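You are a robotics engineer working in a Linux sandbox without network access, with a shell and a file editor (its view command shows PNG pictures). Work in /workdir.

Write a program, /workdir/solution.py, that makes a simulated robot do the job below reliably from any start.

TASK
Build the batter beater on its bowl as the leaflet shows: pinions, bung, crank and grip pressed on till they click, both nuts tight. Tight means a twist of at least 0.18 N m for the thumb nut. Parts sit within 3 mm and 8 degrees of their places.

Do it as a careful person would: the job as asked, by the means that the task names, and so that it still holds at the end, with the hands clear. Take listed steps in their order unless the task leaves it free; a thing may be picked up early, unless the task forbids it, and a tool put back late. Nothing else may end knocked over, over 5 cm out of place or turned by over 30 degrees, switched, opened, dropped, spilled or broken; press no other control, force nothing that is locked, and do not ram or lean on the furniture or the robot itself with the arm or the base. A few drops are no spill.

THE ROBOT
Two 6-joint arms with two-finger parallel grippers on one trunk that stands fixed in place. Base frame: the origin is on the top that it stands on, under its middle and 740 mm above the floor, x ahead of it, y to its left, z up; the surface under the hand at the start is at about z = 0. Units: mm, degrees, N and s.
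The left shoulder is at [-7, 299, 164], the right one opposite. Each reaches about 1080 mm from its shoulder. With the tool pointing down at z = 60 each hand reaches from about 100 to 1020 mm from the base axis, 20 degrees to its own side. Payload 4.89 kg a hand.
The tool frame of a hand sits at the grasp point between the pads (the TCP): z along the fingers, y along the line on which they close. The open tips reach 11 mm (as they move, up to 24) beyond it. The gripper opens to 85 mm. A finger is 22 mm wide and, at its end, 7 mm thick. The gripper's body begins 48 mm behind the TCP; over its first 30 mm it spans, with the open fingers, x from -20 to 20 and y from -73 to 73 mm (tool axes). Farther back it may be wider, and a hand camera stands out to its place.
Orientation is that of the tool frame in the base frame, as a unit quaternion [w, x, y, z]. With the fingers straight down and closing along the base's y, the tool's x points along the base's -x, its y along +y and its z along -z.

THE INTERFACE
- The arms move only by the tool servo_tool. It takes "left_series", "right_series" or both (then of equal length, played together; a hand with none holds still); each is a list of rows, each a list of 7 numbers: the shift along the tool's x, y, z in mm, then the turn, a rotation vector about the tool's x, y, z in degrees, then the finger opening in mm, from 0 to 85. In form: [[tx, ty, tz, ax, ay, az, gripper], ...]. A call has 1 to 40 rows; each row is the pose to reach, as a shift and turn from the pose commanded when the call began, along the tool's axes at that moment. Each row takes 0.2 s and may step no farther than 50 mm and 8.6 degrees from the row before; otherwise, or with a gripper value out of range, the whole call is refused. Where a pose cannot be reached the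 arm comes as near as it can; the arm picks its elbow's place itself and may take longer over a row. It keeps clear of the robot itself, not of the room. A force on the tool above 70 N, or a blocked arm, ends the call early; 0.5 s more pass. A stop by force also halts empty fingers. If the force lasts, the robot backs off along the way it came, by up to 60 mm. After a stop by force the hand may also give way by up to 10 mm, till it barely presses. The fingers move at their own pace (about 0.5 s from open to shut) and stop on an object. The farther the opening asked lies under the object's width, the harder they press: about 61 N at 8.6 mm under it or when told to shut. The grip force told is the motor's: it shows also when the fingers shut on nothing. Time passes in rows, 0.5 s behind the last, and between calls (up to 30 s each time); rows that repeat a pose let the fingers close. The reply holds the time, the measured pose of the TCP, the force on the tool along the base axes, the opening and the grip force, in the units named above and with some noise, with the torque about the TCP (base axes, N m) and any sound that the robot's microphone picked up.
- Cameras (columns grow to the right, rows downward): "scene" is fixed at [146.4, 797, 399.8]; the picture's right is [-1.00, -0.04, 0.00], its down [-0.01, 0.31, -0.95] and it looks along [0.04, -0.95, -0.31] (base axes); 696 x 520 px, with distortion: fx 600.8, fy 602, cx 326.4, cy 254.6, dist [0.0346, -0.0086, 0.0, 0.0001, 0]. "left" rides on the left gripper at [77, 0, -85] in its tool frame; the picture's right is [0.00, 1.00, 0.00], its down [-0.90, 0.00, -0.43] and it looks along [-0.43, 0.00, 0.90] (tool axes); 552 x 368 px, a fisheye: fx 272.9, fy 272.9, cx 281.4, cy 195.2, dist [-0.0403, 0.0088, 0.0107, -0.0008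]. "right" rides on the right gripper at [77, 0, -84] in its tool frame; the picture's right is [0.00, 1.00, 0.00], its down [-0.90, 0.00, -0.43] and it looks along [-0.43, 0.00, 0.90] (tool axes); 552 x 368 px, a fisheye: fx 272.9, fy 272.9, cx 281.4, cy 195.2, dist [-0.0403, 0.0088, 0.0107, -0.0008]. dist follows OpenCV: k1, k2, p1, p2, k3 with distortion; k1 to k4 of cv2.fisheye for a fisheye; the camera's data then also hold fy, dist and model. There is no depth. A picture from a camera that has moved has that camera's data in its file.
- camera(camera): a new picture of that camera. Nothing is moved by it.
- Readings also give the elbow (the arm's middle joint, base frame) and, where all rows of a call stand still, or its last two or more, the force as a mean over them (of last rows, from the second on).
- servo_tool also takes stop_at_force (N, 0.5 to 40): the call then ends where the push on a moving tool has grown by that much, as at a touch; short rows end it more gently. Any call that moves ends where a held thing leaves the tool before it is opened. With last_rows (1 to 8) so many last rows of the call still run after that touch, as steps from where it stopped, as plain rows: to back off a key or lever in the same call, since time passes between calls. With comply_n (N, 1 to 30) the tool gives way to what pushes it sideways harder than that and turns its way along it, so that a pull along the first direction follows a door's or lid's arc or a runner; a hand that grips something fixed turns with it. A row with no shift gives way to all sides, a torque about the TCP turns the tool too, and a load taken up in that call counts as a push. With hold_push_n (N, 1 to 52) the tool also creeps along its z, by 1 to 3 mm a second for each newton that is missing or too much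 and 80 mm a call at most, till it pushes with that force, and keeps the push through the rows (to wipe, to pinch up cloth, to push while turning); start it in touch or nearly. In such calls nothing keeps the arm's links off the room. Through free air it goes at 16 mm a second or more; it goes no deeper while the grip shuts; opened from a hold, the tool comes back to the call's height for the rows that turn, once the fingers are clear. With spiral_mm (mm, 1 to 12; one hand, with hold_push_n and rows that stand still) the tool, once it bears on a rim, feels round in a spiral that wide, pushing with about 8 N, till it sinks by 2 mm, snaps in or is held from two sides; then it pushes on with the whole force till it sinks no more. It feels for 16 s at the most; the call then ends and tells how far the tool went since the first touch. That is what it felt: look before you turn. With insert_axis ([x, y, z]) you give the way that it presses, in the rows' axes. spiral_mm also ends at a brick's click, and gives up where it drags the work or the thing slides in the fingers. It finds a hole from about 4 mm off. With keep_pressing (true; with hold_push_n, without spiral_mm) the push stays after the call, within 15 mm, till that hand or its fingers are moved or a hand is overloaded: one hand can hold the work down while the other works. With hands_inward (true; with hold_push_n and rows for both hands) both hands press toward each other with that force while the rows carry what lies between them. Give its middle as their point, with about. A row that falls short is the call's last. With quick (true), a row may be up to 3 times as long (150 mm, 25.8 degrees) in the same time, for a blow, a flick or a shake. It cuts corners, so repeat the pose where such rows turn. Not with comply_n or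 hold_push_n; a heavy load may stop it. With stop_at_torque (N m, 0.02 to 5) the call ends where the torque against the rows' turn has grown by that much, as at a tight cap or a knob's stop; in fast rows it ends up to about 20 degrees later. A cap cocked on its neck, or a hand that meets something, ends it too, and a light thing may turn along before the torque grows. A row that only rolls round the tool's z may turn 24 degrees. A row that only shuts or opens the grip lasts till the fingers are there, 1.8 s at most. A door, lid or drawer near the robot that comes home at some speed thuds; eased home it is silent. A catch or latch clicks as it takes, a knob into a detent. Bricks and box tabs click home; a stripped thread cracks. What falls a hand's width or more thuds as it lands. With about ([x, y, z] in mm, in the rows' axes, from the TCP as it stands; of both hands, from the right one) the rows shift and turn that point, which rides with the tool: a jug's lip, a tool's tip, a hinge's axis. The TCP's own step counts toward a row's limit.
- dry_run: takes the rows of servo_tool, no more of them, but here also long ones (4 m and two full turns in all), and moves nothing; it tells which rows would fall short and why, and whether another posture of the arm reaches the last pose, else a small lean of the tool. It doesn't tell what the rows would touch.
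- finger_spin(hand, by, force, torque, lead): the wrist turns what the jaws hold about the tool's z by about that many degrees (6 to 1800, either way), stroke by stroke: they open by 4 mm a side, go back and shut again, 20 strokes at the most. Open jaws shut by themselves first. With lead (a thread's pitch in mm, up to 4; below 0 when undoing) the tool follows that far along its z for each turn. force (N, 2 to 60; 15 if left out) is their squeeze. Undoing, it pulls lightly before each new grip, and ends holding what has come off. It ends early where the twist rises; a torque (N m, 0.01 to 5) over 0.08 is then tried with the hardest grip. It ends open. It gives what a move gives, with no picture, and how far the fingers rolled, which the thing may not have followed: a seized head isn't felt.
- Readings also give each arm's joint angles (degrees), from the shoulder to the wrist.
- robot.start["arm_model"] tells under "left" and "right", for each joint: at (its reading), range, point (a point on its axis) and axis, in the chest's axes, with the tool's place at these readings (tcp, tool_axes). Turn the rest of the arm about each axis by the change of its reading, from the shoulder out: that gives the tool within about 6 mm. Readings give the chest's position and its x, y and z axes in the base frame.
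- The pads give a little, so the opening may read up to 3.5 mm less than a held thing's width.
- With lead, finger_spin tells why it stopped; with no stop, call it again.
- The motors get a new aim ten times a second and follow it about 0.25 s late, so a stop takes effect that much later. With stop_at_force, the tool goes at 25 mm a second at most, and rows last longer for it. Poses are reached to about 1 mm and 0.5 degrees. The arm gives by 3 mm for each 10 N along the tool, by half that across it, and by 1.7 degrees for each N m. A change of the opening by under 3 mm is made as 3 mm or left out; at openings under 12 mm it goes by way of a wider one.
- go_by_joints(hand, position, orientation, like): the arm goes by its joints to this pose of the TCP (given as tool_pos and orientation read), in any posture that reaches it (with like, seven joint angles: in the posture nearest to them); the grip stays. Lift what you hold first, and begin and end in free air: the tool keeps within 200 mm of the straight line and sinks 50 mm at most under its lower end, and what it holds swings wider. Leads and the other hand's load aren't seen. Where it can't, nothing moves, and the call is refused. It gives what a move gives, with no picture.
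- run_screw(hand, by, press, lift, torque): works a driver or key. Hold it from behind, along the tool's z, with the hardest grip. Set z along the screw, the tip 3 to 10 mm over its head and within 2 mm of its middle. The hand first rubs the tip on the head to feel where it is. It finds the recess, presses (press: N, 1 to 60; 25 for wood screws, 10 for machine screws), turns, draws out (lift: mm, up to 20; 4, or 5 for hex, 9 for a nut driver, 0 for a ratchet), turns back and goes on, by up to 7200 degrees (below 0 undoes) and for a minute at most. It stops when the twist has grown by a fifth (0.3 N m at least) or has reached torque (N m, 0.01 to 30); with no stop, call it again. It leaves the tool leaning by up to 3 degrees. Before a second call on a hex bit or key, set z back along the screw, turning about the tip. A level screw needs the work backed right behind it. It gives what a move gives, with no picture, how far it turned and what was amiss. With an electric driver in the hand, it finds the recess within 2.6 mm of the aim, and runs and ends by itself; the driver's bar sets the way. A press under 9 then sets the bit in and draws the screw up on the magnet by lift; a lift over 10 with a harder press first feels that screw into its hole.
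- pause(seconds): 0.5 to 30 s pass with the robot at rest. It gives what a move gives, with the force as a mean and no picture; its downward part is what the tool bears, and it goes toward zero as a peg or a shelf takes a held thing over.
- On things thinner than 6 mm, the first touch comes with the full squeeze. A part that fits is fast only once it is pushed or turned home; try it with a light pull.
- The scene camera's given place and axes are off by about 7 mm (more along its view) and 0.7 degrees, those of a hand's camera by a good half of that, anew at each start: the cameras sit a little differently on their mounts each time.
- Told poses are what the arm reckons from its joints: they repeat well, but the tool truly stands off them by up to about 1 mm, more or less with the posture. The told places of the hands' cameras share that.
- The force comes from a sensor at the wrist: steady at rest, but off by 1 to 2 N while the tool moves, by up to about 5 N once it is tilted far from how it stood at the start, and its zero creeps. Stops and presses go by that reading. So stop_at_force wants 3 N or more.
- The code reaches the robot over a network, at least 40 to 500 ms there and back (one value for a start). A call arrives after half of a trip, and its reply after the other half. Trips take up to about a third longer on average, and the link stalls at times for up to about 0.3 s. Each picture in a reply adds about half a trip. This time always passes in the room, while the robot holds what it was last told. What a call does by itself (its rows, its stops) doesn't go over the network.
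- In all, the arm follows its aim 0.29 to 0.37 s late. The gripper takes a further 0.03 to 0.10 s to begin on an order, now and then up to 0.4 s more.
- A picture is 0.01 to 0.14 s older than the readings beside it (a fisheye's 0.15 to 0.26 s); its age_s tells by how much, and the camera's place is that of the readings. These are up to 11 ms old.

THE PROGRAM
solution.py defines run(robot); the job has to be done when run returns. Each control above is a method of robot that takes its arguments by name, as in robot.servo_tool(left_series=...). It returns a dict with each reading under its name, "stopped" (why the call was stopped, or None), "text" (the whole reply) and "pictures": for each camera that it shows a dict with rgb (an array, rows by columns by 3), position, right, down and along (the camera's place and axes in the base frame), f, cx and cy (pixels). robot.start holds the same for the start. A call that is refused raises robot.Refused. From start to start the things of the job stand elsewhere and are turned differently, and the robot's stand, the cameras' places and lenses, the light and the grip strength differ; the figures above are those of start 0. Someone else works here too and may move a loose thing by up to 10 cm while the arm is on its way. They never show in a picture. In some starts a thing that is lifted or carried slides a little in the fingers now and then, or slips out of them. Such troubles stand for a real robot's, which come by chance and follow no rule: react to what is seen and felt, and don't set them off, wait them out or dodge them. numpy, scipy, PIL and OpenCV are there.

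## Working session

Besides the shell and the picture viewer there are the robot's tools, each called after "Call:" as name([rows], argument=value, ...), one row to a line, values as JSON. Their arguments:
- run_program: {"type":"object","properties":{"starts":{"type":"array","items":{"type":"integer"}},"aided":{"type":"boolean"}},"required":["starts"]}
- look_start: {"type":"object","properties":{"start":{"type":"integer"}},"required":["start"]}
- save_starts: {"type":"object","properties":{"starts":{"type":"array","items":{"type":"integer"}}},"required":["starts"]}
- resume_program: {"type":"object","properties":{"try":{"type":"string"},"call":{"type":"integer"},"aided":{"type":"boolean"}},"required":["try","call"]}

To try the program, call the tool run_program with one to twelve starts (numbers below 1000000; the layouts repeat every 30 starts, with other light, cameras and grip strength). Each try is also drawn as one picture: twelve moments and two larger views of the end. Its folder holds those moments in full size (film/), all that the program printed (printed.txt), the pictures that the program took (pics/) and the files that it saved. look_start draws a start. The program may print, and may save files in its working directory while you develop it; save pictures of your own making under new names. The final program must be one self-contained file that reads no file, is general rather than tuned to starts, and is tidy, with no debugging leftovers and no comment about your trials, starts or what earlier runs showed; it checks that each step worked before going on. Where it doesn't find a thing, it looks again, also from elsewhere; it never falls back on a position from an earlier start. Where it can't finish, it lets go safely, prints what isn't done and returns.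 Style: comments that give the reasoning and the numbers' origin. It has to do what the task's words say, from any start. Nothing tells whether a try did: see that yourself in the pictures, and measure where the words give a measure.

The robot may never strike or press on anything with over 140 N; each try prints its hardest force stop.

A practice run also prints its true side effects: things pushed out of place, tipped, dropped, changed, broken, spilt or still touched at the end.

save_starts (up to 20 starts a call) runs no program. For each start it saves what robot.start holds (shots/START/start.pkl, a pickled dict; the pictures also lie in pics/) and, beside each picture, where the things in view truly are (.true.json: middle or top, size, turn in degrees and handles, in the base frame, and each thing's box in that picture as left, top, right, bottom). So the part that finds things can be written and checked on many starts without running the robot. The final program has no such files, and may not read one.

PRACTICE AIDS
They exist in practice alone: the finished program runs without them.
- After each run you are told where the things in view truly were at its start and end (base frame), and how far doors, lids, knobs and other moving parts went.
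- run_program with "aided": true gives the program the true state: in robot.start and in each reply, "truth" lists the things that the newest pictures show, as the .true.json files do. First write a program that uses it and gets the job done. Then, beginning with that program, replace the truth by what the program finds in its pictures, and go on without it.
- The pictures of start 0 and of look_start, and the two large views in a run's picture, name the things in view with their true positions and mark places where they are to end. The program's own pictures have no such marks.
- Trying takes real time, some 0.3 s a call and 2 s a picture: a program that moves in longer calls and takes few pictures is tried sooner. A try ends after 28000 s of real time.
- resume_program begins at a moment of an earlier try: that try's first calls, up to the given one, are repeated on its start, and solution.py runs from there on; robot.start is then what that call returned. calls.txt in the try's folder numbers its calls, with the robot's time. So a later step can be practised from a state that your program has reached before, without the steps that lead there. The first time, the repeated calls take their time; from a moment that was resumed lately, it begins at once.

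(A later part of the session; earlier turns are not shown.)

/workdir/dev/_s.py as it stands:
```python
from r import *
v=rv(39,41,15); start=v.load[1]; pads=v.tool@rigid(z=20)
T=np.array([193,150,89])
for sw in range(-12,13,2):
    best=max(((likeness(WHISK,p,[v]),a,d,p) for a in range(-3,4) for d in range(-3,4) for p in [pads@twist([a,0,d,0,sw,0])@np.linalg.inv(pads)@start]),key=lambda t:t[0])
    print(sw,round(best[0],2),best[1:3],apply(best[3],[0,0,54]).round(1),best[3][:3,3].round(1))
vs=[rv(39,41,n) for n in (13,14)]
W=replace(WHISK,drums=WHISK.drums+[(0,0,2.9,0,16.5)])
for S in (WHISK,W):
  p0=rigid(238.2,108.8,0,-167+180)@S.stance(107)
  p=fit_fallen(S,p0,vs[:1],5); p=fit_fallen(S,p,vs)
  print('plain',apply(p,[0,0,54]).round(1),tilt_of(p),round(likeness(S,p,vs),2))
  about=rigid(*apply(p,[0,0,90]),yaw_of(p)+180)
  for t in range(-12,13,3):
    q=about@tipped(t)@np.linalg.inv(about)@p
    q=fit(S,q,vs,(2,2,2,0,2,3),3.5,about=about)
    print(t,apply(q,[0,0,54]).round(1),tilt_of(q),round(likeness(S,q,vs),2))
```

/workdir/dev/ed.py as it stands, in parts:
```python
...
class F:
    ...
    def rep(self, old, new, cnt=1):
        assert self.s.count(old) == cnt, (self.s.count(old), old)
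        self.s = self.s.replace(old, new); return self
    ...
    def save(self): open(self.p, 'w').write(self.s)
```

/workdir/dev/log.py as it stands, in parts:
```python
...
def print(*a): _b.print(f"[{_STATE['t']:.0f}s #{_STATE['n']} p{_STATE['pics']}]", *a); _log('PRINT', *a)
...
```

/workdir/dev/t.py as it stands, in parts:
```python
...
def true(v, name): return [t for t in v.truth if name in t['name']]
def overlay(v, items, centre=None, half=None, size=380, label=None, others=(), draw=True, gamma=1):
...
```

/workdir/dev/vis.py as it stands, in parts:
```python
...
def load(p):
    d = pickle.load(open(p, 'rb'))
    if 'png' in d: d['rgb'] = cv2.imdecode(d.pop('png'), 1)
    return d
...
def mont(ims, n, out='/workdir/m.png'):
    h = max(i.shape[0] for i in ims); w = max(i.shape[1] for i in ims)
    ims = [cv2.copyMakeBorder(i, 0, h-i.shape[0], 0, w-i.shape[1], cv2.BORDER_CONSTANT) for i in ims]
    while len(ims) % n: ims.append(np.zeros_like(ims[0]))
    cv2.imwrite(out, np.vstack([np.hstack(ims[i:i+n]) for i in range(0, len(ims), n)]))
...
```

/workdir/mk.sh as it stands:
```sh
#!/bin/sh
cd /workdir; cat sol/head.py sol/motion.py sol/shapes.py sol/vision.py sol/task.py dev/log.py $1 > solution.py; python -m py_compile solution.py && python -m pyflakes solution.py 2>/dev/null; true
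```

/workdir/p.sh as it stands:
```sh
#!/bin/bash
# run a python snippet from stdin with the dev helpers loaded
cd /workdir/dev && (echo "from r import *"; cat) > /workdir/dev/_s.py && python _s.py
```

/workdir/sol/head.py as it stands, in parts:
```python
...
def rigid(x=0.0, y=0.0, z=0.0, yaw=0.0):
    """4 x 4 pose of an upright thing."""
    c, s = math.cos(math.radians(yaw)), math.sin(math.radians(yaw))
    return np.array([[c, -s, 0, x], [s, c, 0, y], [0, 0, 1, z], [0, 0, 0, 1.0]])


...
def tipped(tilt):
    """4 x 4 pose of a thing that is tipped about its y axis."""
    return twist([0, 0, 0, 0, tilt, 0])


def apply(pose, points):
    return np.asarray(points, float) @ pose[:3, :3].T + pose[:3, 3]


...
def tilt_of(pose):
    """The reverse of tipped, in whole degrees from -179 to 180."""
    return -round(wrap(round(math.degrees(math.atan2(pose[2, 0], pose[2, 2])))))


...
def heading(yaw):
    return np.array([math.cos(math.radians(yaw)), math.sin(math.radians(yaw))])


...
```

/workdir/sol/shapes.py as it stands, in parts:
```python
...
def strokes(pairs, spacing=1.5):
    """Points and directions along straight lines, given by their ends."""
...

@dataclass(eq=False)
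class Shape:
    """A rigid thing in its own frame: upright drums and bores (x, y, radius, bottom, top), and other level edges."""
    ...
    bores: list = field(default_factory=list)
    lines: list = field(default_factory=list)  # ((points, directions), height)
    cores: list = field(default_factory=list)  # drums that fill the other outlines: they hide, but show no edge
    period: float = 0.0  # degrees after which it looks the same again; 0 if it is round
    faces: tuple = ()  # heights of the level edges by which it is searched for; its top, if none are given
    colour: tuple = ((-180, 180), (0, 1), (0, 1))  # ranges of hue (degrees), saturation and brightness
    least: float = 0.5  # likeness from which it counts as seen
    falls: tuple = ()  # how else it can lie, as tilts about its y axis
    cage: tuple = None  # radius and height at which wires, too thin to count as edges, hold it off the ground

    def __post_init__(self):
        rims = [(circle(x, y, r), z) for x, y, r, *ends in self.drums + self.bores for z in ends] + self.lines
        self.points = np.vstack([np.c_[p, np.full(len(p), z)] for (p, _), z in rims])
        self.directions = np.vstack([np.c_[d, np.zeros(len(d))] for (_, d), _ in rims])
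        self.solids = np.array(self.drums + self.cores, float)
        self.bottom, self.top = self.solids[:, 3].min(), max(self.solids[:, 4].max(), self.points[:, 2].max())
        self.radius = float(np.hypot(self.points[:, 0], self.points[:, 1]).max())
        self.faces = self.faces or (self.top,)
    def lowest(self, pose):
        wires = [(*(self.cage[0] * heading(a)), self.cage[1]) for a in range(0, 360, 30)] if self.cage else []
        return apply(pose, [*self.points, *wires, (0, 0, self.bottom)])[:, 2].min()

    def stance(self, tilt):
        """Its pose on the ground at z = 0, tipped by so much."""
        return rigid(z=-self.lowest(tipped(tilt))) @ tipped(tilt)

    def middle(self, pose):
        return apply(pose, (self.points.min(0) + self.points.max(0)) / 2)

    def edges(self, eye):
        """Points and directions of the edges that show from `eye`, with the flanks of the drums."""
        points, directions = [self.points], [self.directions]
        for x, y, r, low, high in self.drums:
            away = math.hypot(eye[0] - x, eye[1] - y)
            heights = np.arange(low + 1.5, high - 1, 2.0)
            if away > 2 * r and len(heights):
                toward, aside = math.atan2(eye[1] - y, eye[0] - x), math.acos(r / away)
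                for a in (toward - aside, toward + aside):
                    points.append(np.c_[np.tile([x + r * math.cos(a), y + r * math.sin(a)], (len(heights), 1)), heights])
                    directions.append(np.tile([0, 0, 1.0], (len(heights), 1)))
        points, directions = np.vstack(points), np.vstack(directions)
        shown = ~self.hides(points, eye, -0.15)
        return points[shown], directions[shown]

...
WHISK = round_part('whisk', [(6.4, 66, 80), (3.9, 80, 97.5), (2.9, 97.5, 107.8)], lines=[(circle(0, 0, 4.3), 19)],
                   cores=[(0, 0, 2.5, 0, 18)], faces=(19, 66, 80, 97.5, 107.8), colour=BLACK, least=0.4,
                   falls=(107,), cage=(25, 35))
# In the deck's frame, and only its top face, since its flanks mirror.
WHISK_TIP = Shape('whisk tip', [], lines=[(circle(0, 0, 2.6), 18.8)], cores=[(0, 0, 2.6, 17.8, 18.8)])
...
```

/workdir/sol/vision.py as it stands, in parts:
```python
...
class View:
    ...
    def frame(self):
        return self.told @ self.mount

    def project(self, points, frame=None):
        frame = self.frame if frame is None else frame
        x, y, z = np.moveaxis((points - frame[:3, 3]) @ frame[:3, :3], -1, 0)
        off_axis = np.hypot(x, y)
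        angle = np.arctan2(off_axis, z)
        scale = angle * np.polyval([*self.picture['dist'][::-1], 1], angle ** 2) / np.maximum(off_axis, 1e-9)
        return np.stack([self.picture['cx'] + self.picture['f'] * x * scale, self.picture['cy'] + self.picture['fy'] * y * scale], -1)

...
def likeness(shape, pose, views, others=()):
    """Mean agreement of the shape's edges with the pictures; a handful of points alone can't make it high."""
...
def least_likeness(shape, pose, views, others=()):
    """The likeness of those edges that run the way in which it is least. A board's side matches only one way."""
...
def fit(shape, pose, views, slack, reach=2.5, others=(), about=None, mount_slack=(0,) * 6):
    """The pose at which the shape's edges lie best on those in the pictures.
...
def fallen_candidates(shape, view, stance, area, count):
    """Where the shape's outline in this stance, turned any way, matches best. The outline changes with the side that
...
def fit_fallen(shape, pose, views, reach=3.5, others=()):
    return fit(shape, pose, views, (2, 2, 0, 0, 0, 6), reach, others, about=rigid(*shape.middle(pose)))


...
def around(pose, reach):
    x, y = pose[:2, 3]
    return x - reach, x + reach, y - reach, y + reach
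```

```bash
cd /workdir && cat > dev/tr.py <<'E'
import sys,glob,pickle
run,s,a,b=map(int,sys.argv[1:5]); names=sys.argv[5:]
for n in range(a,b+1):
    p=pickle.load(open(f'/workdir/runs/{run:03d}_start{s}/p{n:03d}.pkl','rb'))
    print(n,p['call'],p['hand'][0],[(x['name'].split()[-1],[round(c) for c in x['centre']],round(x['yaw']),x['tilt']) for x in p['truth'] if any(k in x['name'] for k in names)])
E
python dev/tr.py 41 48 25 44 bowl deck 'whisk head'; python dev/tr.py 41 50 28 45 bowl deck | cut -c1-100
```

```text
25 73 r [('bowl', [181, -10, 44], -90, 0), ('head', [181, 24, 59], -90, 0), ('head', [181, -44, 59], -90, 0), ('deck', [180, 161, 173], -90, 0)]
26 75 r [('bowl', [181, -10, 44], -90, 0), ('head', [181, 24, 59], -90, 0), ('head', [181, -44, 59], -90, 0), ('deck', [181, -11, 156], -90, 0)]
27 83 r [('bowl', [181, -10, 44], -96, 0), ('head', [185, 24, 59], -94, 0), ('head', [178, -44, 59], -93, 0), ('deck', [182, -10, 109], -90, 0)]
28 87 l [('bowl', [181, -10, 44], -96, 0), ('head', [185, 24, 59], -94, 0), ('head', [178, -44, 59], -93, 0), ('deck', [182, -10, 109], -90, 0)]
29 89 l [('bowl', [181, -10, 44], -96, 0), ('head', [185, 24, 59], -94, 0), ('head', [178, -44, 59], -93, 0), ('deck', [182, -10, 109], -90, 0)]
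30 91 l [('bowl', [181, -10, 44], -96, 0), ('head', [185, 24, 59], -94, 0), ('head', [178, -44, 59], -93, 0), ('deck', [182, -10, 109], -90, 0)]
31 93 l [('bowl', [181, -10, 44], -96, 0), ('head', [185, 24, 59], -94, 0), ('head', [178, -44, 59], -93, 0), ('deck', [182, -10, 109], -90, 0)]
32 95 l [('bowl', [181, -10, 44], -96, 0), ('head', [185, 24, 59], -94, 0), ('head', [178, -44, 59], -93, 0), ('deck', [182, -10, 109], -90, 0)]
33 97 l [('bowl', [181, -10, 44], -96, 0), ('head', [185, 24, 59], -94, 0), ('head', [178, -44, 59], -93, 0), ('deck', [182, -10, 109], -90, 0)]
34 99 l [('bowl', [181, -10, 44], -96, 0), ('head', [185, 24, 59], -94, 0), ('head', [178, -44, 59], -93, 0), ('deck', [182, -10, 109], -90, 0)]
35 101 l [('bowl', [181, -10, 44], -96, 0), ('head', [185, 24, 59], -94, 0), ('head', [178, -44, 59], -93, 0), ('deck', [182, -10, 109], -90, 0)]
36 103 l [('bowl', [181, -10, 44], -96, 0), ('head', [185, 24, 59], -94, 0), ('head', [178, -44, 59], -93, 0), ('deck', [182, -10, 109], -90, 0)]
37 105 l [('bowl', [181, -10, 44], -96, 0), ('head', [185, 24, 59], -94, 0), ('head', [178, -44, 59], -93, 0), ('deck', [182, -10, 109], -90, 0)]
38 115 l [('bowl', [181, -10, 44], -96, 0), ('head', [185, 24, 59], -94, 0), ('head', [178, -44, 59], -93, 0), ('deck', [182, -10, 109], -90, 0)]
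39 117 l [('bowl', [181, -10, 44], -96, 0), ('head', [185, 24, 59], -94, 0), ('head', [178, -44, 59], -93, 0), ('deck', [182, -10, 109], -90, 0)]
40 121 l [('bowl', [181, -10, 44], -96, 0), ('head', [185, 24, 59], -94, 0), ('head', [178, -44, 59], -93, 0), ('deck', [182, -10, 109], -90, 0)]
41 123 l [('bowl', [181, -10, 44], -96, 0), ('head', [185, 24, 59], -94, 0), ('head', [178, -44, 59], -93, 0), ('deck', [182, -10, 109], -90, 0)]
42 131 l [('bowl', [181, -10, 44], -96, 0), ('head', [183, 24, 59], -94, 2), ('head', [178, -44, 59], -93, 0), ('deck', [182, -10, 109], -90, 0)]
43 134 l [('bowl', [181, -10, 44], -96, 0), ('head', [183, 24, 59], -94, 2), ('head', [178, -44, 59], -93, 0), ('deck', [182, -10, 109], -90, 0)]
44 136 l [('bowl', [181, -10, 44], -96, 0), ('head', [183, 24, 59], -94, 2), ('head', [178, -44, 59], -93, 0), ('deck', [182, -10, 109], -90, 0)]
28 90 r [('bowl', [168, -16, 44], -88, 0), ('deck', [168, -16, 109], -85, 0)]
29 94 l [('bowl', [168, -16, 44], -88, 0), ('deck', [168, -16, 109], -85, 0)]
30 96 l [('bowl', [168, -16, 44], -88, 0), ('deck', [168, -16, 109], -85, 0)]
31 98 l [('bowl', [168, -16, 44], -88, 0), ('deck', [168, -16, 109], -85, 0)]
32 100 l [('bowl', [168, -16, 44], -88, 0), ('deck', [168, -16, 109], -85, 0)]
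33 102 l [('bowl', [168, -16, 44], -88, 0), ('deck', [168, -16, 109], -85, 0)]
34 104 l [('bowl', [168, -16, 44], -88, 0), ('deck', [168, -16, 109], -85, 0)]
35 106 l [('bowl', [168, -16, 44], -88, 0), ('deck', [168, -16, 109], -85, 0)]
36 108 l [('bowl', [168, -16, 44], -88, 0), ('deck', [168, -16, 109], -85, 0)]
37 110 l [('bowl', [168, -16, 44], -88, 0), ('deck', [168, -16, 109], -85, 0)]
38 112 l [('bowl', [168, -16, 44], -88, 0), ('deck', [168, -16, 109], -85, 0)]
39 115 l [('bowl', [168, -16, 44], -88, 0), ('deck', [168, -16, 109], -85, 0)]
40 117 l [('bowl', [168, -16, 44], -88, 0), ('deck', [168, -16, 109], -85, 0)]
41 121 l [('bowl', [168, -16, 44], -88, 0), ('deck', [168, -16, 109], -85, 0)]
42 123 l [('bowl', [168, -16, 44], -88, 0), ('deck', [168, -16, 109], -85, 0)]
43 131 l [('bowl', [168, -16, 44], -88, 0), ('deck', [168, -16, 109], -85, 0)]
44 141 l [('bowl', [168, -16, 44], -88, 0), ('deck', [168, -16, 109], -85, 0)]
45 143 l [('bowl', [168, -16, 44], -88, 0), ('deck', [168, -16, 109], -85, 0)]
```

```bash
cd /workdir && grep -E 'survey|PRINT|====|-- (res|set|take|ins)|grasp|held|inserted' runs/041_start46/log.txt | cut -c1-150 | sed 's/deck \[[^|]*| //' | head -60; python dev/tr.py 41 46 14 60 'whisk head' | awk '{k=$0; sub(/^[0-9]+ [0-9]+ /,"",k); if(k!=l) print; l=k}' | cut -c1-110
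```

```text
==== whisk (0, 34) t=50 #28
* survey whisk [192.0, 245.2, 10.0] 0 t0 | whisk [192.0, 155.2, 10.0] 0 t0
-- take
* grasp [90. -0.] at [192. 245. 101.]
  r 81s #42 [176.3, 142.2, 233.9, 96.3, 0.3, -0.0] err [18.3, 127.8, -0.0, -8.4, 0.5, -0.0] F [-0.2, 0.0, -0.5] Mz 0.01 gap 0.0 40.9  {'heard': 'thud'
PRINT Trying again: the whisk slipped out.
==== whisk (0, 34) t=81 #42
* survey deck [52.0, 200.7, 23.3] 0 t0
* survey whisk [191.1, 149.7, 10.0] 0 t0
-- take
* grasp [90. -0.] at [191. 150. 101.]
* held [-12.25, 0.16, -101.07, -0.14, -0.3, 90.16] like 0.44
* held [-12.25, 0.19, -101.03, -0.14, -0.3, 90.16] like 0.40
-- insert
* inserted whisk height 1.7 seat 4.5
==== whisk (0, -34) t=190 #80
* survey deck [51.8, 200.6, 23.3] 0 t0
* survey whisk [265.3, 76.0, 34.3] -103 t107
-- rescue
* grasp [76.6 -0. ] at [282. 147.  26.]
* grasp [ 76.6 -15. ] at [283. 149.  28.]
* grasp [ 76.6 -30. ] at [283. 151.  28.]
* grasp [ 76.6 -57. ] at [287. 165.  24.]
* grasp [60. 50.] at [184. 231. 101.]
PRINT Trying again: the fingers met something on their way down.
==== whisk (0, -34) t=271 #105
* survey deck [52.0, 200.5, 23.3] 0 t0
* survey deck [51.8, 200.5, 23.3] 0 t0
* survey 
* survey deck [51.9, 200.7, 23.3] 0 t0
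* survey whisk [183.5, 217.5, 34.3] 56 t107
-- rescue
* grasp [ 56.2 -15. ] at [144. 159.  28.]
* grasp [ 56.2 -30. ] at [145. 161.  28.]
PRINT Trying again: the hand found no way to the whisk.
==== whisk (0, -34) t=454 #138
* survey whisk [183.7, 220.7, 44.3] 58 t107
-- rescue
* grasp [57.9 32. ] at [138. 148.  38.]
* grasp [-60. -75.] at [202. 229.  94.]
-- set_down
* held [-75.42, 0.08, -41.08, 0.46, 74.9, 0.18] like 0.46
PRINT Trying again: the whisk slipped out.
==== whisk (0, -34) t=523 #173
* survey whisk [238.1, 231.4, 44.3] 93 t107
-- rescue
* grasp [93.5 32. ] at [243. 146.  38.]
* grasp [-60. -75.] at [202. 229.  94.]
PRINT Trying again: the whisk was no longer there.
==== whisk (0, -34) t=567 #191
* survey deck [51.4, 200.6, 23.3] 0 t0
* survey whisk [231.6, 230.5, 44.3] 99 t107
-- rescue
* grasp [98.6 32. ] at [244. 146.  38.]
* grasp [-60. -75.] at [202. 229.  94.]
PRINT Trying again: the fingers met something on their way down.
==== whisk (0, -34) t=648 #216
* survey deck [51.3, 200.4, 23.3] 0 t0
* survey deck [51.5, 200.7, 23.3] 0 t0
* survey 
14 39 r [('head', [192, 245, 64], -90, 0), ('head', [192, 155, 64], -90, 0)]
15 44 r [('head', [157, 176, 26], -11, 105), ('head', [191, 151, 64], -88, 5)]
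23 63 r [('head', [157, 176, 26], -11, 105), ('head', [157, 19, 196], -73, 4)]
24 65 r [('head', [157, 176, 26], -11, 105), ('head', [160, 7, 88], -73, 4)]
25 80 r [('head', [157, 176, 26], -11, 105), ('head', [160, 15, 59], -72, 3)]
53 162 r [('head', [192, 247, 115], 150, 2), ('head', [156, 10, 59], -72, 3)]
54 175 r [('head', [238, 179, 28], -63, 107), ('head', [154, 13, 59], -72, 3)]
```

```bash
cd /workdir && awk '/t=454/{f=1} /t=523/{exit} f' runs/041_start46/log.txt | grep -v -E 'no way|dry' | cut -c1-210 | tail -22; ./p.sh <<'E'
ims=[]
for n in (15,16,17,51,52,53):
    v=rv(41,46,n)
    ims.append(overlay(v,[v.load] if v.load else [],centre=(276,184),half=184,size=420,gamma=0.8,label=str(n)))
mont(ims,3)
E
```

```text
  r 499s #158 [137.1, 148.3, 38.3, 55.3, 32.1, -0.0] err [] F [0.0, -1.1, -1.8] Mz 0.03 gap 12.9 54.8   
  r 501s #159 [137.3, 147.7, 171.5, 55.3, 32.0, 0.0] err [0.3, -0.5, 0.4] F [0.4, -0.8, -2.9] Mz 0.05 gap 12.9 54.9   
-- set_down
  r 506s #160 [203.2, 228.0, 144.7, -59.0, -74.8, 1.0] err [1.5, -1.0, 26.5, -0.0, 0.1, -0.1] F [2.2, -4.4, -5.3] Mz -0.04 gap 12.9 54.7  {'the right forearm leant on something, up to 91 N': '', 'stops so far':
  r 508s #161 [202.8, 228.2, 144.7, -59.0, -74.8, 1.0] err [] F [1.8, -4.3, -5.1] Mz -0.08 gap 12.9 54.3  {'stops so far': '1'} 
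  pic p053 #162
* held [-75.42, 0.08, -41.08, 0.46, 74.9, 0.18] like 0.46
  r 509s #163 [203.9, 228.8, 145.5, -58.1, -74.8, 2.0] err [2.0, 0.7, 30.1, 0.9, 0.1, 0.9] F [1.9, -4.6, -5.0] Mz -0.11 gap 12.9 54.5 {'stop_at_force': 5} {'the right forearm leant on something, up to 50 N': ''
  r 510s #164 [204.1, 228.8, 145.4, -62.2, -75.0, -2.1] err [1.0, 0.7, -0.1, 1.1, 0.0, 1.3] F [2.1, -4.5, -5.0] Mz -0.07 gap 12.9 54.3  {'hardest press of': '37 N', 'stops so far': '2'} 
  lined [ 92.1  250.38] miss [ 1.17 -0.03] z 31.9
  r 512s #165 [206.4, 229.0, 144.2, -60.4, -75.0, 0.0] err [3.1, 0.9, 53.8] F [-1.7, -6.1, -10.3] Mz -0.42 gap 12.9 54.6 {'stop_at_force': 4} {'the right forearm leant on something, up to 79 N': '', 'hardest pr
  r 513s #166 [201.8, 228.7, 145.8, -58.1, -74.9, 1.6] err [0.3, 0.4, -0.4, 0.9, 0.0, 0.5] F [2.5, -4.2, -4.9] Mz -0.01 gap 12.9 55.0 {'stop_at_force': 5} {'the right forearm leant on something, up to 17 N': ''
  r 514s #167 [201.9, 228.7, 145.8, -59.8, -75.0, -0.0] err [0.4, 0.4, -0.4, 0.1, -0.2, 0.2] F [2.4, -4.4, -5.1] Mz -0.03 gap 12.9 54.3  {'hardest press of': '78 N', 'stops so far': '3'} 
  lined [ 91.79 250.66] miss [-0.06  0.26] z 62.7
  r 516s #168 [204.1, 229.6, 145.0, -58.2, -75.1, 1.8] err [2.6, 1.3, 54.3] F [1.3, -4.2, -6.7] Mz -0.08 gap 12.9 55.3 {'stop_at_force': 4} {'the right forearm leant on something, up to 78 N': '', 'hardest pres
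  r 516s #169 [202.2, 228.0, 147.0, -58.2, -75.1, 1.8] err [0.2, 0.4, -0.1, 0.7, -0.2, 0.7] F [2.6, -4.2, -5.0] Mz 0.01 gap 12.9 54.3 {'stop_at_force': 5} {'the right forearm leant on something, up to 22 N': ''
  r 518s #170 [202.1, 228.0, 146.9, -59.3, -74.7, 0.7] err [0.1, 0.4, -0.2, 0.8, -0.2, 0.8] F [2.4, -4.2, -5.2] Mz -0.02 gap 12.9 54.6  {'hardest press of': '78 N', 'stops so far': '4'} 
  lined [ 92.15 249.79] miss [0.04 0.09] z 63.6
  r 520s #171 [211.8, 228.0, 154.9, -57.3, -74.9, 2.8] err [9.8, 0.4, 64.3] F [1.9, -4.4, -4.9] Mz -0.09 gap 11.8 0.1 {'stop_at_force': 4} {'the right forearm leant on something, up to 105 N': '', 'hardest pres
  r 521s #172 [202.6, 229.3, 156.7, -58.6, -75.2, 1.5] err [0.5, 0.5, -0.2, 0.4, -0.3, 0.4] F [2.2, -4.8, -4.7] Mz -0.05 gap 0.0 40.2 {'stop_at_force': 5} {'hardest press of': '103 N', 'stops so far': '5'} 
  r 523s #173 [202.8, 228.7, 201.9, -59.1, -75.2, 1.2] err [0.7, -0.1, -0.0] F [2.3, -4.2, -5.1] Mz -0.02 gap 0.0 40.5  {'hardest press of': '103 N', 'stops so far': '5'} 
PRINT Trying again: the whisk slipped out.
```

View /workdir/m.png

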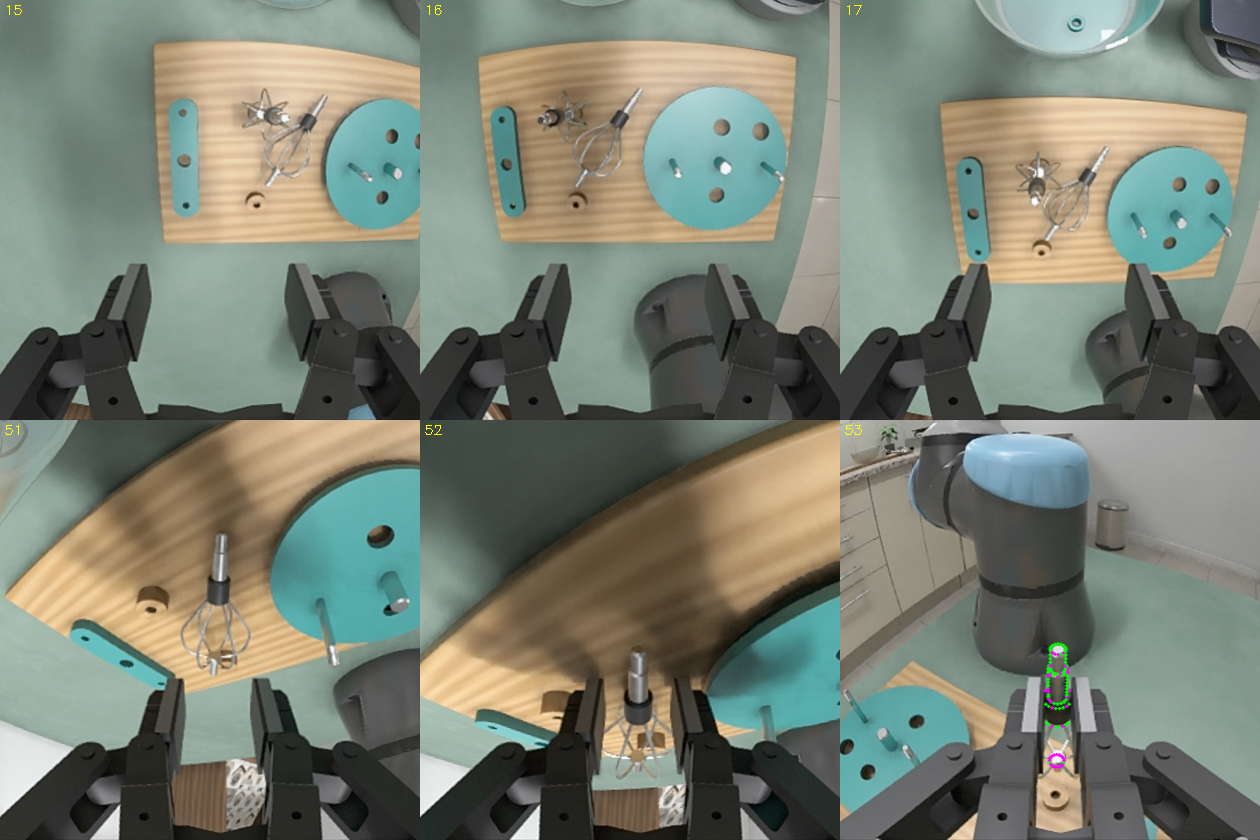

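```bash
cd /workdir && python - <<'E'
import pickle,glob,numpy as np
s=pickle.load(open(sorted(glob.glob('shots/*/start.pkl'))[0],'rb'))
for h in ('left','right'):
    m=s['arm_model'][h]
    print(h); 
    for k,v in m.items(): print('  ',k,v if k!='joints' else '\n     '.join(map(str,v)))
print(s['chest position'],s['chest axes'])
E
grep -h -o "the [a-z ]* leant[^']*" runs/*/log.txt | sed 's/up to.*//' | sort | uniq -c; grep -l leant runs/*/log.txt; sed -n '/^160/p' runs/041_start46/calls.txt | cut -c1-400
```

```text
left
   at [28.84, 21.22, 0.0, 70.78, 92.0, 89.99, 28.86]
   range [[-170.0, 170.0], [-95.0, 112.0], [0.0, 0.0], [2.0, 164.0], [-66.0, 273.0], [-170.0, 170.0], [-175.0, 175.0]]
   point [[60.0, 420.0, 0.0], [-6.6, 299.1, 0.0], [-6.6, 299.1, 0.0], [191.4, 339.7, 396.2], [534.6, 150.7, 382.5], [473.3, 39.4, 382.5], [560.9, -8.8, 282.5]]
   axis [[0.0, 0.0, -1.0], [0.4824, 0.876, 0.0], [0.0, 0.0, 0.0], [0.4824, 0.876, 0.0], [-0.4824, -0.876, 0.0], [0.876, -0.4824, -0.0001], [0.0001, 0.0002, 1.0]]
   slides [False, False, False, False, False, False, False]
   tcp [560.9, -8.8, 140.5]
   tool_axes [[-1.0, -0.0004, 0.0001], [-0.0004, 1.0, -0.0002], [-0.0001, -0.0002, -1.0]]
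right
   at [-42.89, -8.89, 0.0, 103.79, 95.03, 90.1, -42.95]
   range [[-170.0, 170.0], [-95.0, 112.0], [0.0, 0.0], [2.0, 164.0], [-66.0, 273.0], [-170.0, 170.0], [-175.0, 175.0]]
   point [[60.0, -420.0, 0.0], [153.9, -318.9, 0.0], [153.9, -318.9, 0.0], [16.7, -370.2, 419.9], [302.8, -636.0, 386.5], [389.2, -543.0, 386.5], [462.5, -611.3, 286.7]]
   axis [[0.0, 0.0, 1.0], [0.6807, 0.7326, 0.0], [0.0, 0.0, 0.0], [0.6807, 0.7326, 0.0], [-0.6807, -0.7326, 0.0], [-0.7326, 0.6806, -0.0023], [0.0005, -0.0029, -1.0]]
   slides [False, False, False, False, False, False, False]
   tcp [462.6, -611.7, 144.6]
   tool_axes [[-1.0, -0.001, -0.0005], [-0.001, 1.0, -0.0029], [0.0005, -0.0029, -1.0]]
[-0.0, -0.2, 164.0] [[1.0, 0.0004, 0.0], [-0.0004, 1.0, 0.0], [0.0, 0.0, 1.0]]
      7 the right forearm leant on something, 
runs/041_start46/log.txt
160 506.5 s servo_tool
```

```bash
cd /workdir && python - <<'E'
import json,glob,numpy as np
L=[]
for f in glob.glob('shots/*/**/*.true.json',recursive=True):
    d=json.load(open(f)); d=d['things'] if isinstance(d,dict) else d
    for t in d:
        if 'leaflet' in t['name']: L.append((f.split('/')[1],*t['centre'][:2],t['yaw']))
L=np.array([l[1:] for l in sorted(set(L))]); print(len(L),L.min(0),L.max(0))
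# corners of foot line
c=[]
for x,y,w in L:
    a=np.radians(w+90); u=np.array([np.cos(a),np.sin(a)]); n=np.array([-u[1],u[0]])
    c.append([np.array([x,y])-96*u+s*210*n for s in (1,-1)])
c=np.array(c); print('left foot corner',c[:,0].min(0),c[:,0].max(0),'right',c[:,1].min(0),c[:,1].max(0))
E
./p.sh <<'E'
import time
for run,st,ns,tr in ((41,46,(15,16,17),(157,176)),(41,46,(26,27,28),(157,176)),(41,46,(54,55,56),(238,179)),(39,41,(16,17,18),(163,193)),(38,41,(13,14,15),(111,60))):
    vs=[rv(run,st,n) for n in ns]
    W=replace(WHISK,drums=WHISK.drums+[(0,0,2.9,0,16.5)])
    for S in (WHISK,W):
        out=[]
        for z in (10,0):
            poses=[fit_fallen(S,p,vs) for v in vs for p in fallen_candidates(S,v,rigid(z=z)@S.stance(107),around(rigid(170,170),150),10)]
            sc=sorted(((likeness(S,p,vs),least_likeness(S,p,vs),p) for p in poses),key=lambda t:-t[0])
            good=[s for s in sc if np.linalg.norm(apply(s[2],[0,0,54])[:2]-tr)<12]; bad=[s for s in sc if np.linalg.norm(apply(s[2],[0,0,54])[:2]-tr)>=12]
            out.append(f"z{z}: good {len(good)} {[(round(float(a),2),round(float(b),2),apply(p,[0,0,54]).round().tolist()) for a,b,p in good[:1]]} bad {[(round(float(a),2),round(float(b),2)) for a,b,p in bad[:2]]}")
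        print(run,ns[0],'pin' if S is W else '   ',*out)
E
```

```text
4 [ 433. -323. -106.] [ 464. -227.  -83.]
left foot corner [ 312.12300733 -126.26476512] [429.60272191 -22.3120495 ] right [ 313.83503247 -543.13414881] [ 365.12211547 -441.7364541 ]
41 15     z10: good 7 [(0.37, 0.19, [157.0, 177.0, 29.0])] bad [(0.25, 0.03), (0.25, 0.19)] z0: good 4 [(0.29, 0.09, [158.0, 177.0, 19.0])] bad [(0.35, 0.14), (0.35, 0.13)]
41 15 pin z10: good 5 [(0.34, 0.17, [158.0, 176.0, 29.0])] bad [(0.24, 0.01), (0.23, -0.01)] z0: good 8 [(0.28, 0.03, [157.0, 179.0, 19.0])] bad [(0.28, 0.05), (0.28, 0.03)]
41 26     z10: good 7 [(0.33, 0.13, [158.0, 176.0, 29.0])] bad [(0.27, 0.03), (0.26, 0.19)] z0: good 6 [(0.25, 0.06, [157.0, 178.0, 19.0])] bad [(0.35, 0.18), (0.35, 0.18)]
41 26 pin z10: good 6 [(0.32, 0.1, [157.0, 176.0, 29.0])] bad [(0.22, -0.01), (0.22, -0.01)] z0: good 7 [(0.27, 0.04, [157.0, 178.0, 19.0])] bad [(0.29, 0.07), (0.29, 0.07)]
41 54     z10: good 5 [(0.36, 0.16, [239.0, 179.0, 29.0])] bad [(0.29, 0.2), (0.28, 0.19)] z0: good 4 [(0.24, -0.01, [240.0, 179.0, 19.0])] bad [(0.31, 0.19), (0.31, 0.19)]
41 54 pin z10: good 6 [(0.35, 0.2, [238.0, 179.0, 29.0])] bad [(0.31, 0.21), (0.3, 0.22)] z0: good 7 [(0.21, -0.06, [239.0, 179.0, 19.0])] bad [(0.31, 0.22), (0.26, 0.14)]
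39 16     z10: good 3 [(0.5, 0.23, [163.0, 193.0, 29.0])] bad [(0.25, 0.08), (0.25, 0.07)] z0: good 3 [(0.35, 0.05, [162.0, 196.0, 19.0])] bad [(0.32, 0.12), (0.31, 0.12)]
39 16 pin z10: good 4 [(0.39, 0.14, [163.0, 193.0, 29.0])] bad [(0.23, 0.15), (0.22, -0.03)] z0: good 3 [(0.23, -0.04, [163.0, 198.0, 19.0])] bad [(0.23, -0.02), (0.21, 0.12)]
38 13     z10: good 3 [(0.31, -0.02, [114.0, 61.0, 29.0])] bad [(0.3, 0.19), (0.3, 0.22)] z0: good 3 [(0.44, 0.26, [111.0, 61.0, 19.0])] bad [(0.35, 0.16), (0.31, 0.06)]
38 13 pin z10: good 3 [(0.28, -0.02, [113.0, 61.0, 29.0])] bad [(0.21, 0.13), (0.21, 0.13)] z0: good 3 [(0.41, 0.19, [111.0, 61.0, 19.0])] bad [(0.3, 0.09), (0.27, 0.19)]
```

```bash
cd /workdir/dev && cat ed.py && python - <<'E'
from ed import F
f=F('sol/shapes.py')
f.rep("""    cage: tuple = None  # radius and height at which wires, too thin to count as edges, hold it off the ground
""","""    wires: tuple = (np.zeros((0, 3)),) * 2  # points and directions along wires
    lying: 'Shape' = None  # the shape that stands for it once it has fallen, if more is known of it then
""")
f.rep("""        wires = [(*(self.cage[0] * heading(a)), self.cage[1]) for a in range(0, 360, 30)] if self.cage else []
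        return apply(pose, [*self.points, *wires, (0, 0, self.bottom)])[:, 2].min()
""","""        wires = (self.lying or self).wires[0]
        return min([*apply(pose, [*self.points, (0, 0, self.bottom)])[:, 2], *apply(pose, wires)[:, 2] - WIRE])
""")
f.rep("""        points, directions = [self.points], [self.directions]
""","""        middles, along = self.wires
        aside = np.cross(along, eye - middles)
        aside *= WIRE / np.linalg.norm(aside, axis=1, keepdims=True)
        points, directions = [self.points, middles + aside, middles - aside], [self.directions, along, along]
""")
f.rep('''@dataclass(eq=False)
class Shape:''','''def cage(profile):
    """Six wires round the z axis, each through these (radius, height) corners; two lie either side of the x axis."""
    wires = [[(*(r * heading(angle)), z) for r, z in profile] for angle in range(30, 360, 60)]
    return strokes([pair for wire in wires for pair in zip(wire, wire[1:])], 4)


WIRE = 0.8  # radius of the whisks' wires


@dataclass(eq=False)
class Shape:''')
f.rep("""                   falls=(107,), cage=(25, 35))
""","""                   falls=(107,))
# A fallen whisk rests on two of its wires, so it is known where they all are; its foot shows, too.
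WHISK.lying = replace(WHISK, drums=WHISK.drums + [(0, 0, 2.9, 0, 16.5)],
                      wires=cage([(4, 66), (14, 54), (23, 43), (27, 34), (22, 25), (12, 20), (4, 19)]))
""")
f.save()
E
cd .. && ./p.sh <<'E'
L=WHISK.lying
def tp(c,yaw,tilt,az):
    R=rigid(yaw=az)@tipped(tilt); return rigid(*c)@R@rigid(z=-54)
items=[(39,41,13,tp((289,121,23),0,113,13)),(39,41,14,tp((289,121,23),0,113,13)),(41,46,51,tp((157,176.5,26),0,105,238)),(41,46,17,tp((157,176.5,26),0,105,238)),(38,41,14,tp((111,60,18),0,107,201.5))]
ims=[]
for r,s,n,p in items:
    v=rv(r,s,n)
    ims.append(overlay(v,[(L,p)],centre=v.project(apply(p,[0,0,45])),half=int(60*273/np.linalg.norm(v.frame[:3,3]-p[:3,3])),size=420,gamma=0.8))
mont(ims,3)
E
```

```text
"""tiny edit helper: f = F('sol/task.py'); f.rep(old, new); f.between(a, b, new); f.save()"""
class F:
    def __init__(self, p): self.p = '/workdir/' + p; self.s = open(self.p).read()
    def rep(self, old, new, cnt=1):
        assert self.s.count(old) == cnt, (self.s.count(old), old)
        self.s = self.s.replace(old, new); return self
    def between(self, a, b, new):
        i = self.s.index(a); j = self.s.index(b, i); self.s = self.s[:i] + new + self.s[j:]; return self
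    def save(self): open(self.p, 'w').write(self.s)
```

View /workdir/m.png

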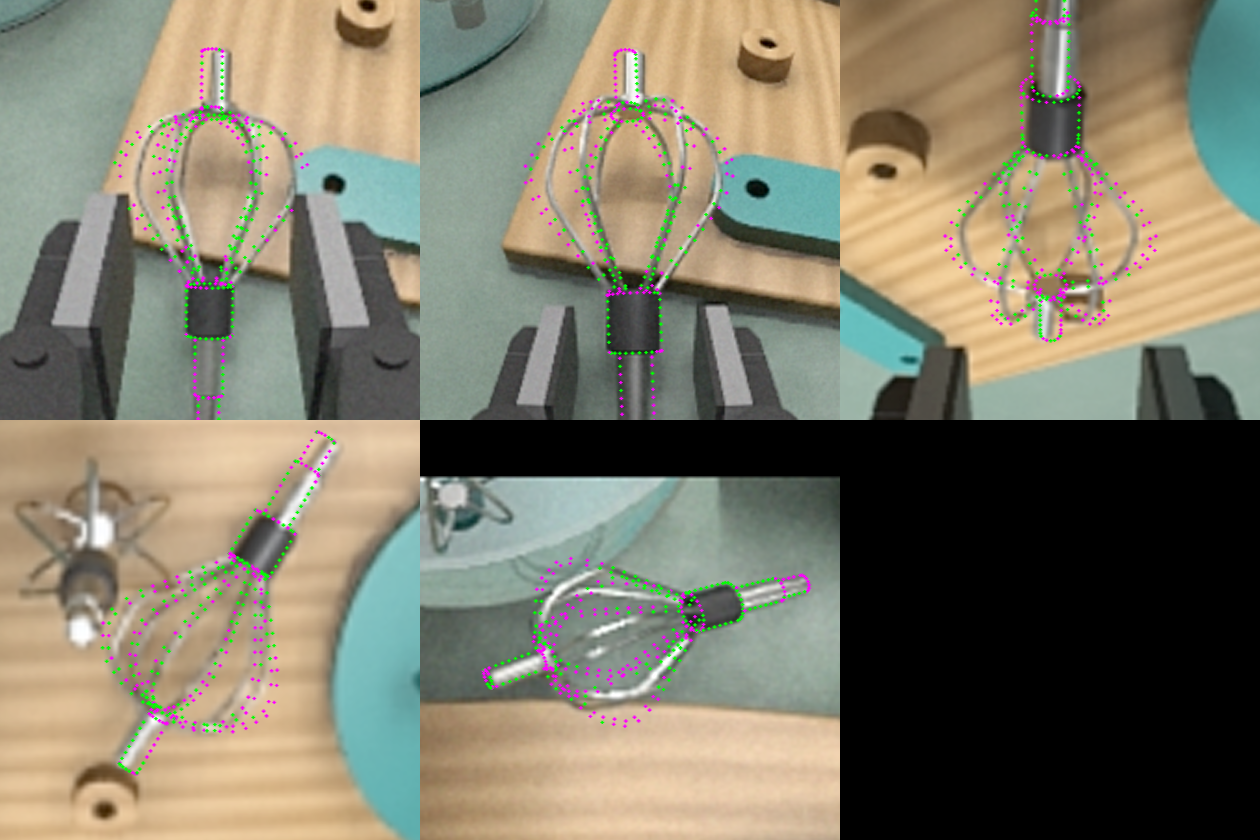

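```bash
cd /workdir && ./p.sh <<'E'
from scipy.optimize import minimize
def tp(c,yaw,tilt,az):
    R=rigid(yaw=az)@tipped(tilt); return rigid(*c)@R@rigid(z=-54)
sets=[([rv(39,41,13),rv(39,41,14)],tp((289,121,23),0,113,12)),([rv(41,46,51),rv(41,46,52)],tp((157,176.5,26),0,105,236))]
prof=np.array([(4,66),(13,53),(20,43),(23.3,34),(20,26),(12,20.5),(4,19)],float)
mkS=lambda pr,pin=(2.9,0,16.5): replace(WHISK.lying,drums=WHISK.drums+[(0,0,*pin)],wires=cage(pr))
poses=[p for _,p in sets]
def score(pr,poses): 
    S=mkS(pr); return sum(likeness(S,p,vs) for (vs,_),p in zip(sets,poses))
for it in range(4):
    S=mkS(prof)
    for i,(vs,_) in enumerate(sets):
        poses[i]=fit(S,poses[i],vs,(1,1,1,1.5,1.5,4),3.5 if it==0 else 2)
    for k in range(len(prof)):
        for ax in (0,1):
            if (ax==1 and k not in (4,5,6)) or (ax==0 and k==6): continue
            c=[]
            for d in np.arange(-1.5,1.6,.3):
                q=prof.copy(); q[k,ax]+=d; c.append((score(q,poses),d))
            prof[k,ax]+=max(c)[1]
    print(prof.round(1).tolist(),round(score(prof,poses),2),[(apply(p,[0,0,54]).round(1).tolist(),tilt_of(p)) for p in poses])
S=mkS(prof); ims=[]
for t in (103,104,105,106):
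    print(t,(apply(tipped(t),S.wires[0])[:,2].min()-0.8).round(2),apply(tipped(t),S.points)[:,2].min().round(2))
for (vs,_),p in zip(sets,poses):
  for v in vs: ims.append(overlay(v,[(S,p)],centre=v.project(apply(p,[0,0,45])),half=int(60*273/np.linalg.norm(v.frame[:3,3]-p[:3,3])),size=320,gamma=0.8))
mont(ims,4)
E
```

```text
[[5.5, 66.0], [13.6, 53.0], [20.0, 43.0], [22.7, 34.0], [20.6, 26.3], [13.5, 19.3], [4.0, 17.5]] 1.06 [([289.2, 121.4, 23.1], 113), ([156.5, 176.2, 26.8], 104)]
[[5.5, 66.0], [13.6, 53.0], [20.3, 43.0], [22.7, 34.0], [20.6, 26.3], [12.3, 19.0], [4.0, 17.8]] 1.09 [([288.8, 121.5, 22.7], 114), ([156.6, 176.4, 26.7], 104)]
[[5.5, 66.0], [13.6, 53.0], [20.3, 43.0], [22.7, 34.0], [20.3, 26.0], [12.3, 19.3], [4.0, 18.1]] 1.1 [([288.5, 121.4, 22.4], 114), ([156.7, 176.5, 26.7], 104)]
[[5.5, 66.0], [13.9, 53.0], [20.3, 43.0], [21.8, 34.0], [20.3, 26.0], [12.3, 19.3], [4.0, 18.4]] 1.1 [([288.5, 121.4, 22.7], 114), ([156.7, 176.5, 26.7], 104)]
103 -27.41 -27.08
104 -28.03 -28.89
105 -28.64 -30.7
106 -29.24 -32.5
```

View /workdir/m.png

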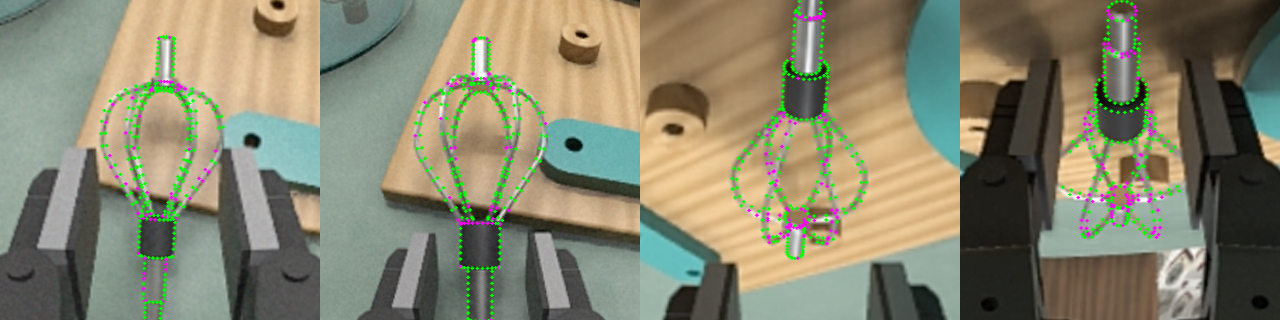

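```bash
cd /workdir && ./p.sh <<'E'
prof=[(5.5,66),(13.7,53),(20.3,43),(22.5,34),(20.4,26),(12.3,19.3),(4,18.2)]
L=replace(WHISK.lying,wires=cage(prof))
def ph(a):
    R=rigid(yaw=a)[:3,:3]; return replace(L,wires=(L.wires[0]@R.T,L.wires[1]@R.T))
for run,st,ns,tr,z in ((41,46,(15,16,17),(157,176),10),(41,46,(26,27,28),(157,176),10),(41,46,(54,55,56),(238,179),10),(39,41,(16,17,18),(163,193),10),(38,41,(13,14,15),(111,60),0),(39,41,(3,4,5),(289,121),0)):
    vs=[rv(run,st,n) for n in ns]
    out=[]
    for a,t in ((0,105),(30,107)):
      S=ph(a)
      for zz in (10,0):
        poses=[fit_fallen(S,p,vs) for v in vs for p in fallen_candidates(S,v,rigid(z=zz)@S.stance(t),around(rigid(170,170),150),6)]
        sc=sorted(((likeness(S,p,vs),least_likeness(S,p,vs),p) for p in poses),key=lambda t:-t[0])
        good=[s for s in sc if np.linalg.norm(apply(s[2],[0,0,54])[:2]-tr)<12]; bad=[s for s in sc if np.linalg.norm(apply(s[2],[0,0,54])[:2]-tr)>=12]
        out.append(f"| ph{a} z{zz}: {len(good)} {[(round(float(a),2),round(float(b),2)) for a,b,p in good[:1]]} bad {[(round(float(a),2),round(float(b),2)) for a,b,p in bad[:1]]}")
        if zz==z and good: best=good[0][2]
    print(run,ns[0],*out)
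    print('   phase',[round(float(likeness(ph(a),fit(ph(a),best,vs,(1,1,1,1,1,1),2.5,about=rigid(*L.middle(best))),vs)),2) for a in range(-20,40,10)])
E
```

```text
41 15 | ph0 z10: 9 [(0.38, 0.22)] bad [(0.19, -0.1)] | ph0 z0: 9 [(0.29, 0.07)] bad [(0.22, -0.05)] | ph30 z10: 6 [(0.31, 0.22)] bad [(0.2, 0.15)] | ph30 z0: 8 [(0.26, 0.1)] bad [(0.21, 0.17)]
   phase [0.3, 0.36, 0.38, 0.33, 0.29, 0.3]
41 26 | ph0 z10: 9 [(0.39, 0.19)] bad [(0.19, -0.07)] | ph0 z0: 9 [(0.3, 0.05)] bad [(0.22, -0.04)] | ph30 z10: 7 [(0.31, 0.15)] bad [(0.21, -0.07)] | ph30 z0: 7 [(0.27, 0.07)] bad [(0.22, 0.18)]
   phase [0.29, 0.37, 0.39, 0.32, 0.28, 0.31]
41 54 | ph0 z10: 7 [(0.29, 0.2)] bad [(0.28, 0.23)] | ph0 z0: 8 [(0.24, 0.09)] bad [(0.29, 0.17)] | ph30 z10: 8 [(0.41, 0.31)] bad [(0.3, 0.2)] | ph30 z0: 9 [(0.29, 0.09)] bad [(0.29, 0.21)]
   phase [0.31, 0.32, 0.27, 0.37, 0.43, 0.45]
39 16 | ph0 z10: 9 [(0.43, 0.26)] bad [(0.17, -0.03)] | ph0 z0: 8 [(0.3, 0.07)] bad [(0.19, 0.0)] | ph30 z10: 5 [(0.26, 0.16)] bad [(0.18, 0.09)] | ph30 z0: 2 [(0.18, 0.02)] bad [(0.22, 0.17)]
   phase [0.28, 0.34, 0.38, 0.34, 0.26, 0.26]
38 13 | ph0 z10: 6 [(0.24, 0.02)] bad [(0.2, -0.01)] | ph0 z0: 7 [(0.29, 0.16)] bad [(0.22, 0.05)] | ph30 z10: 8 [(0.36, 0.11)] bad [(0.2, -0.13)] | ph30 z0: 7 [(0.44, 0.27)] bad [(0.2, -0.15)]
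   phase [0.36, 0.3, 0.29, 0.34, 0.44, 0.48]
39 3 | ph0 z10: 2 [(0.1, -0.03)] bad [(0.17, -0.02)] | ph0 z0: 3 [(0.12, 0.01)] bad [(0.18, -0.01)] | ph30 z10: 0 [] bad [(0.17, 0.01)] | ph30 z0: 2 [(0.09, -0.02)] bad [(0.17, -0.02)]
   phase [0.07, 0.08, 0.07, 0.07, 0.07, 0.09]
```

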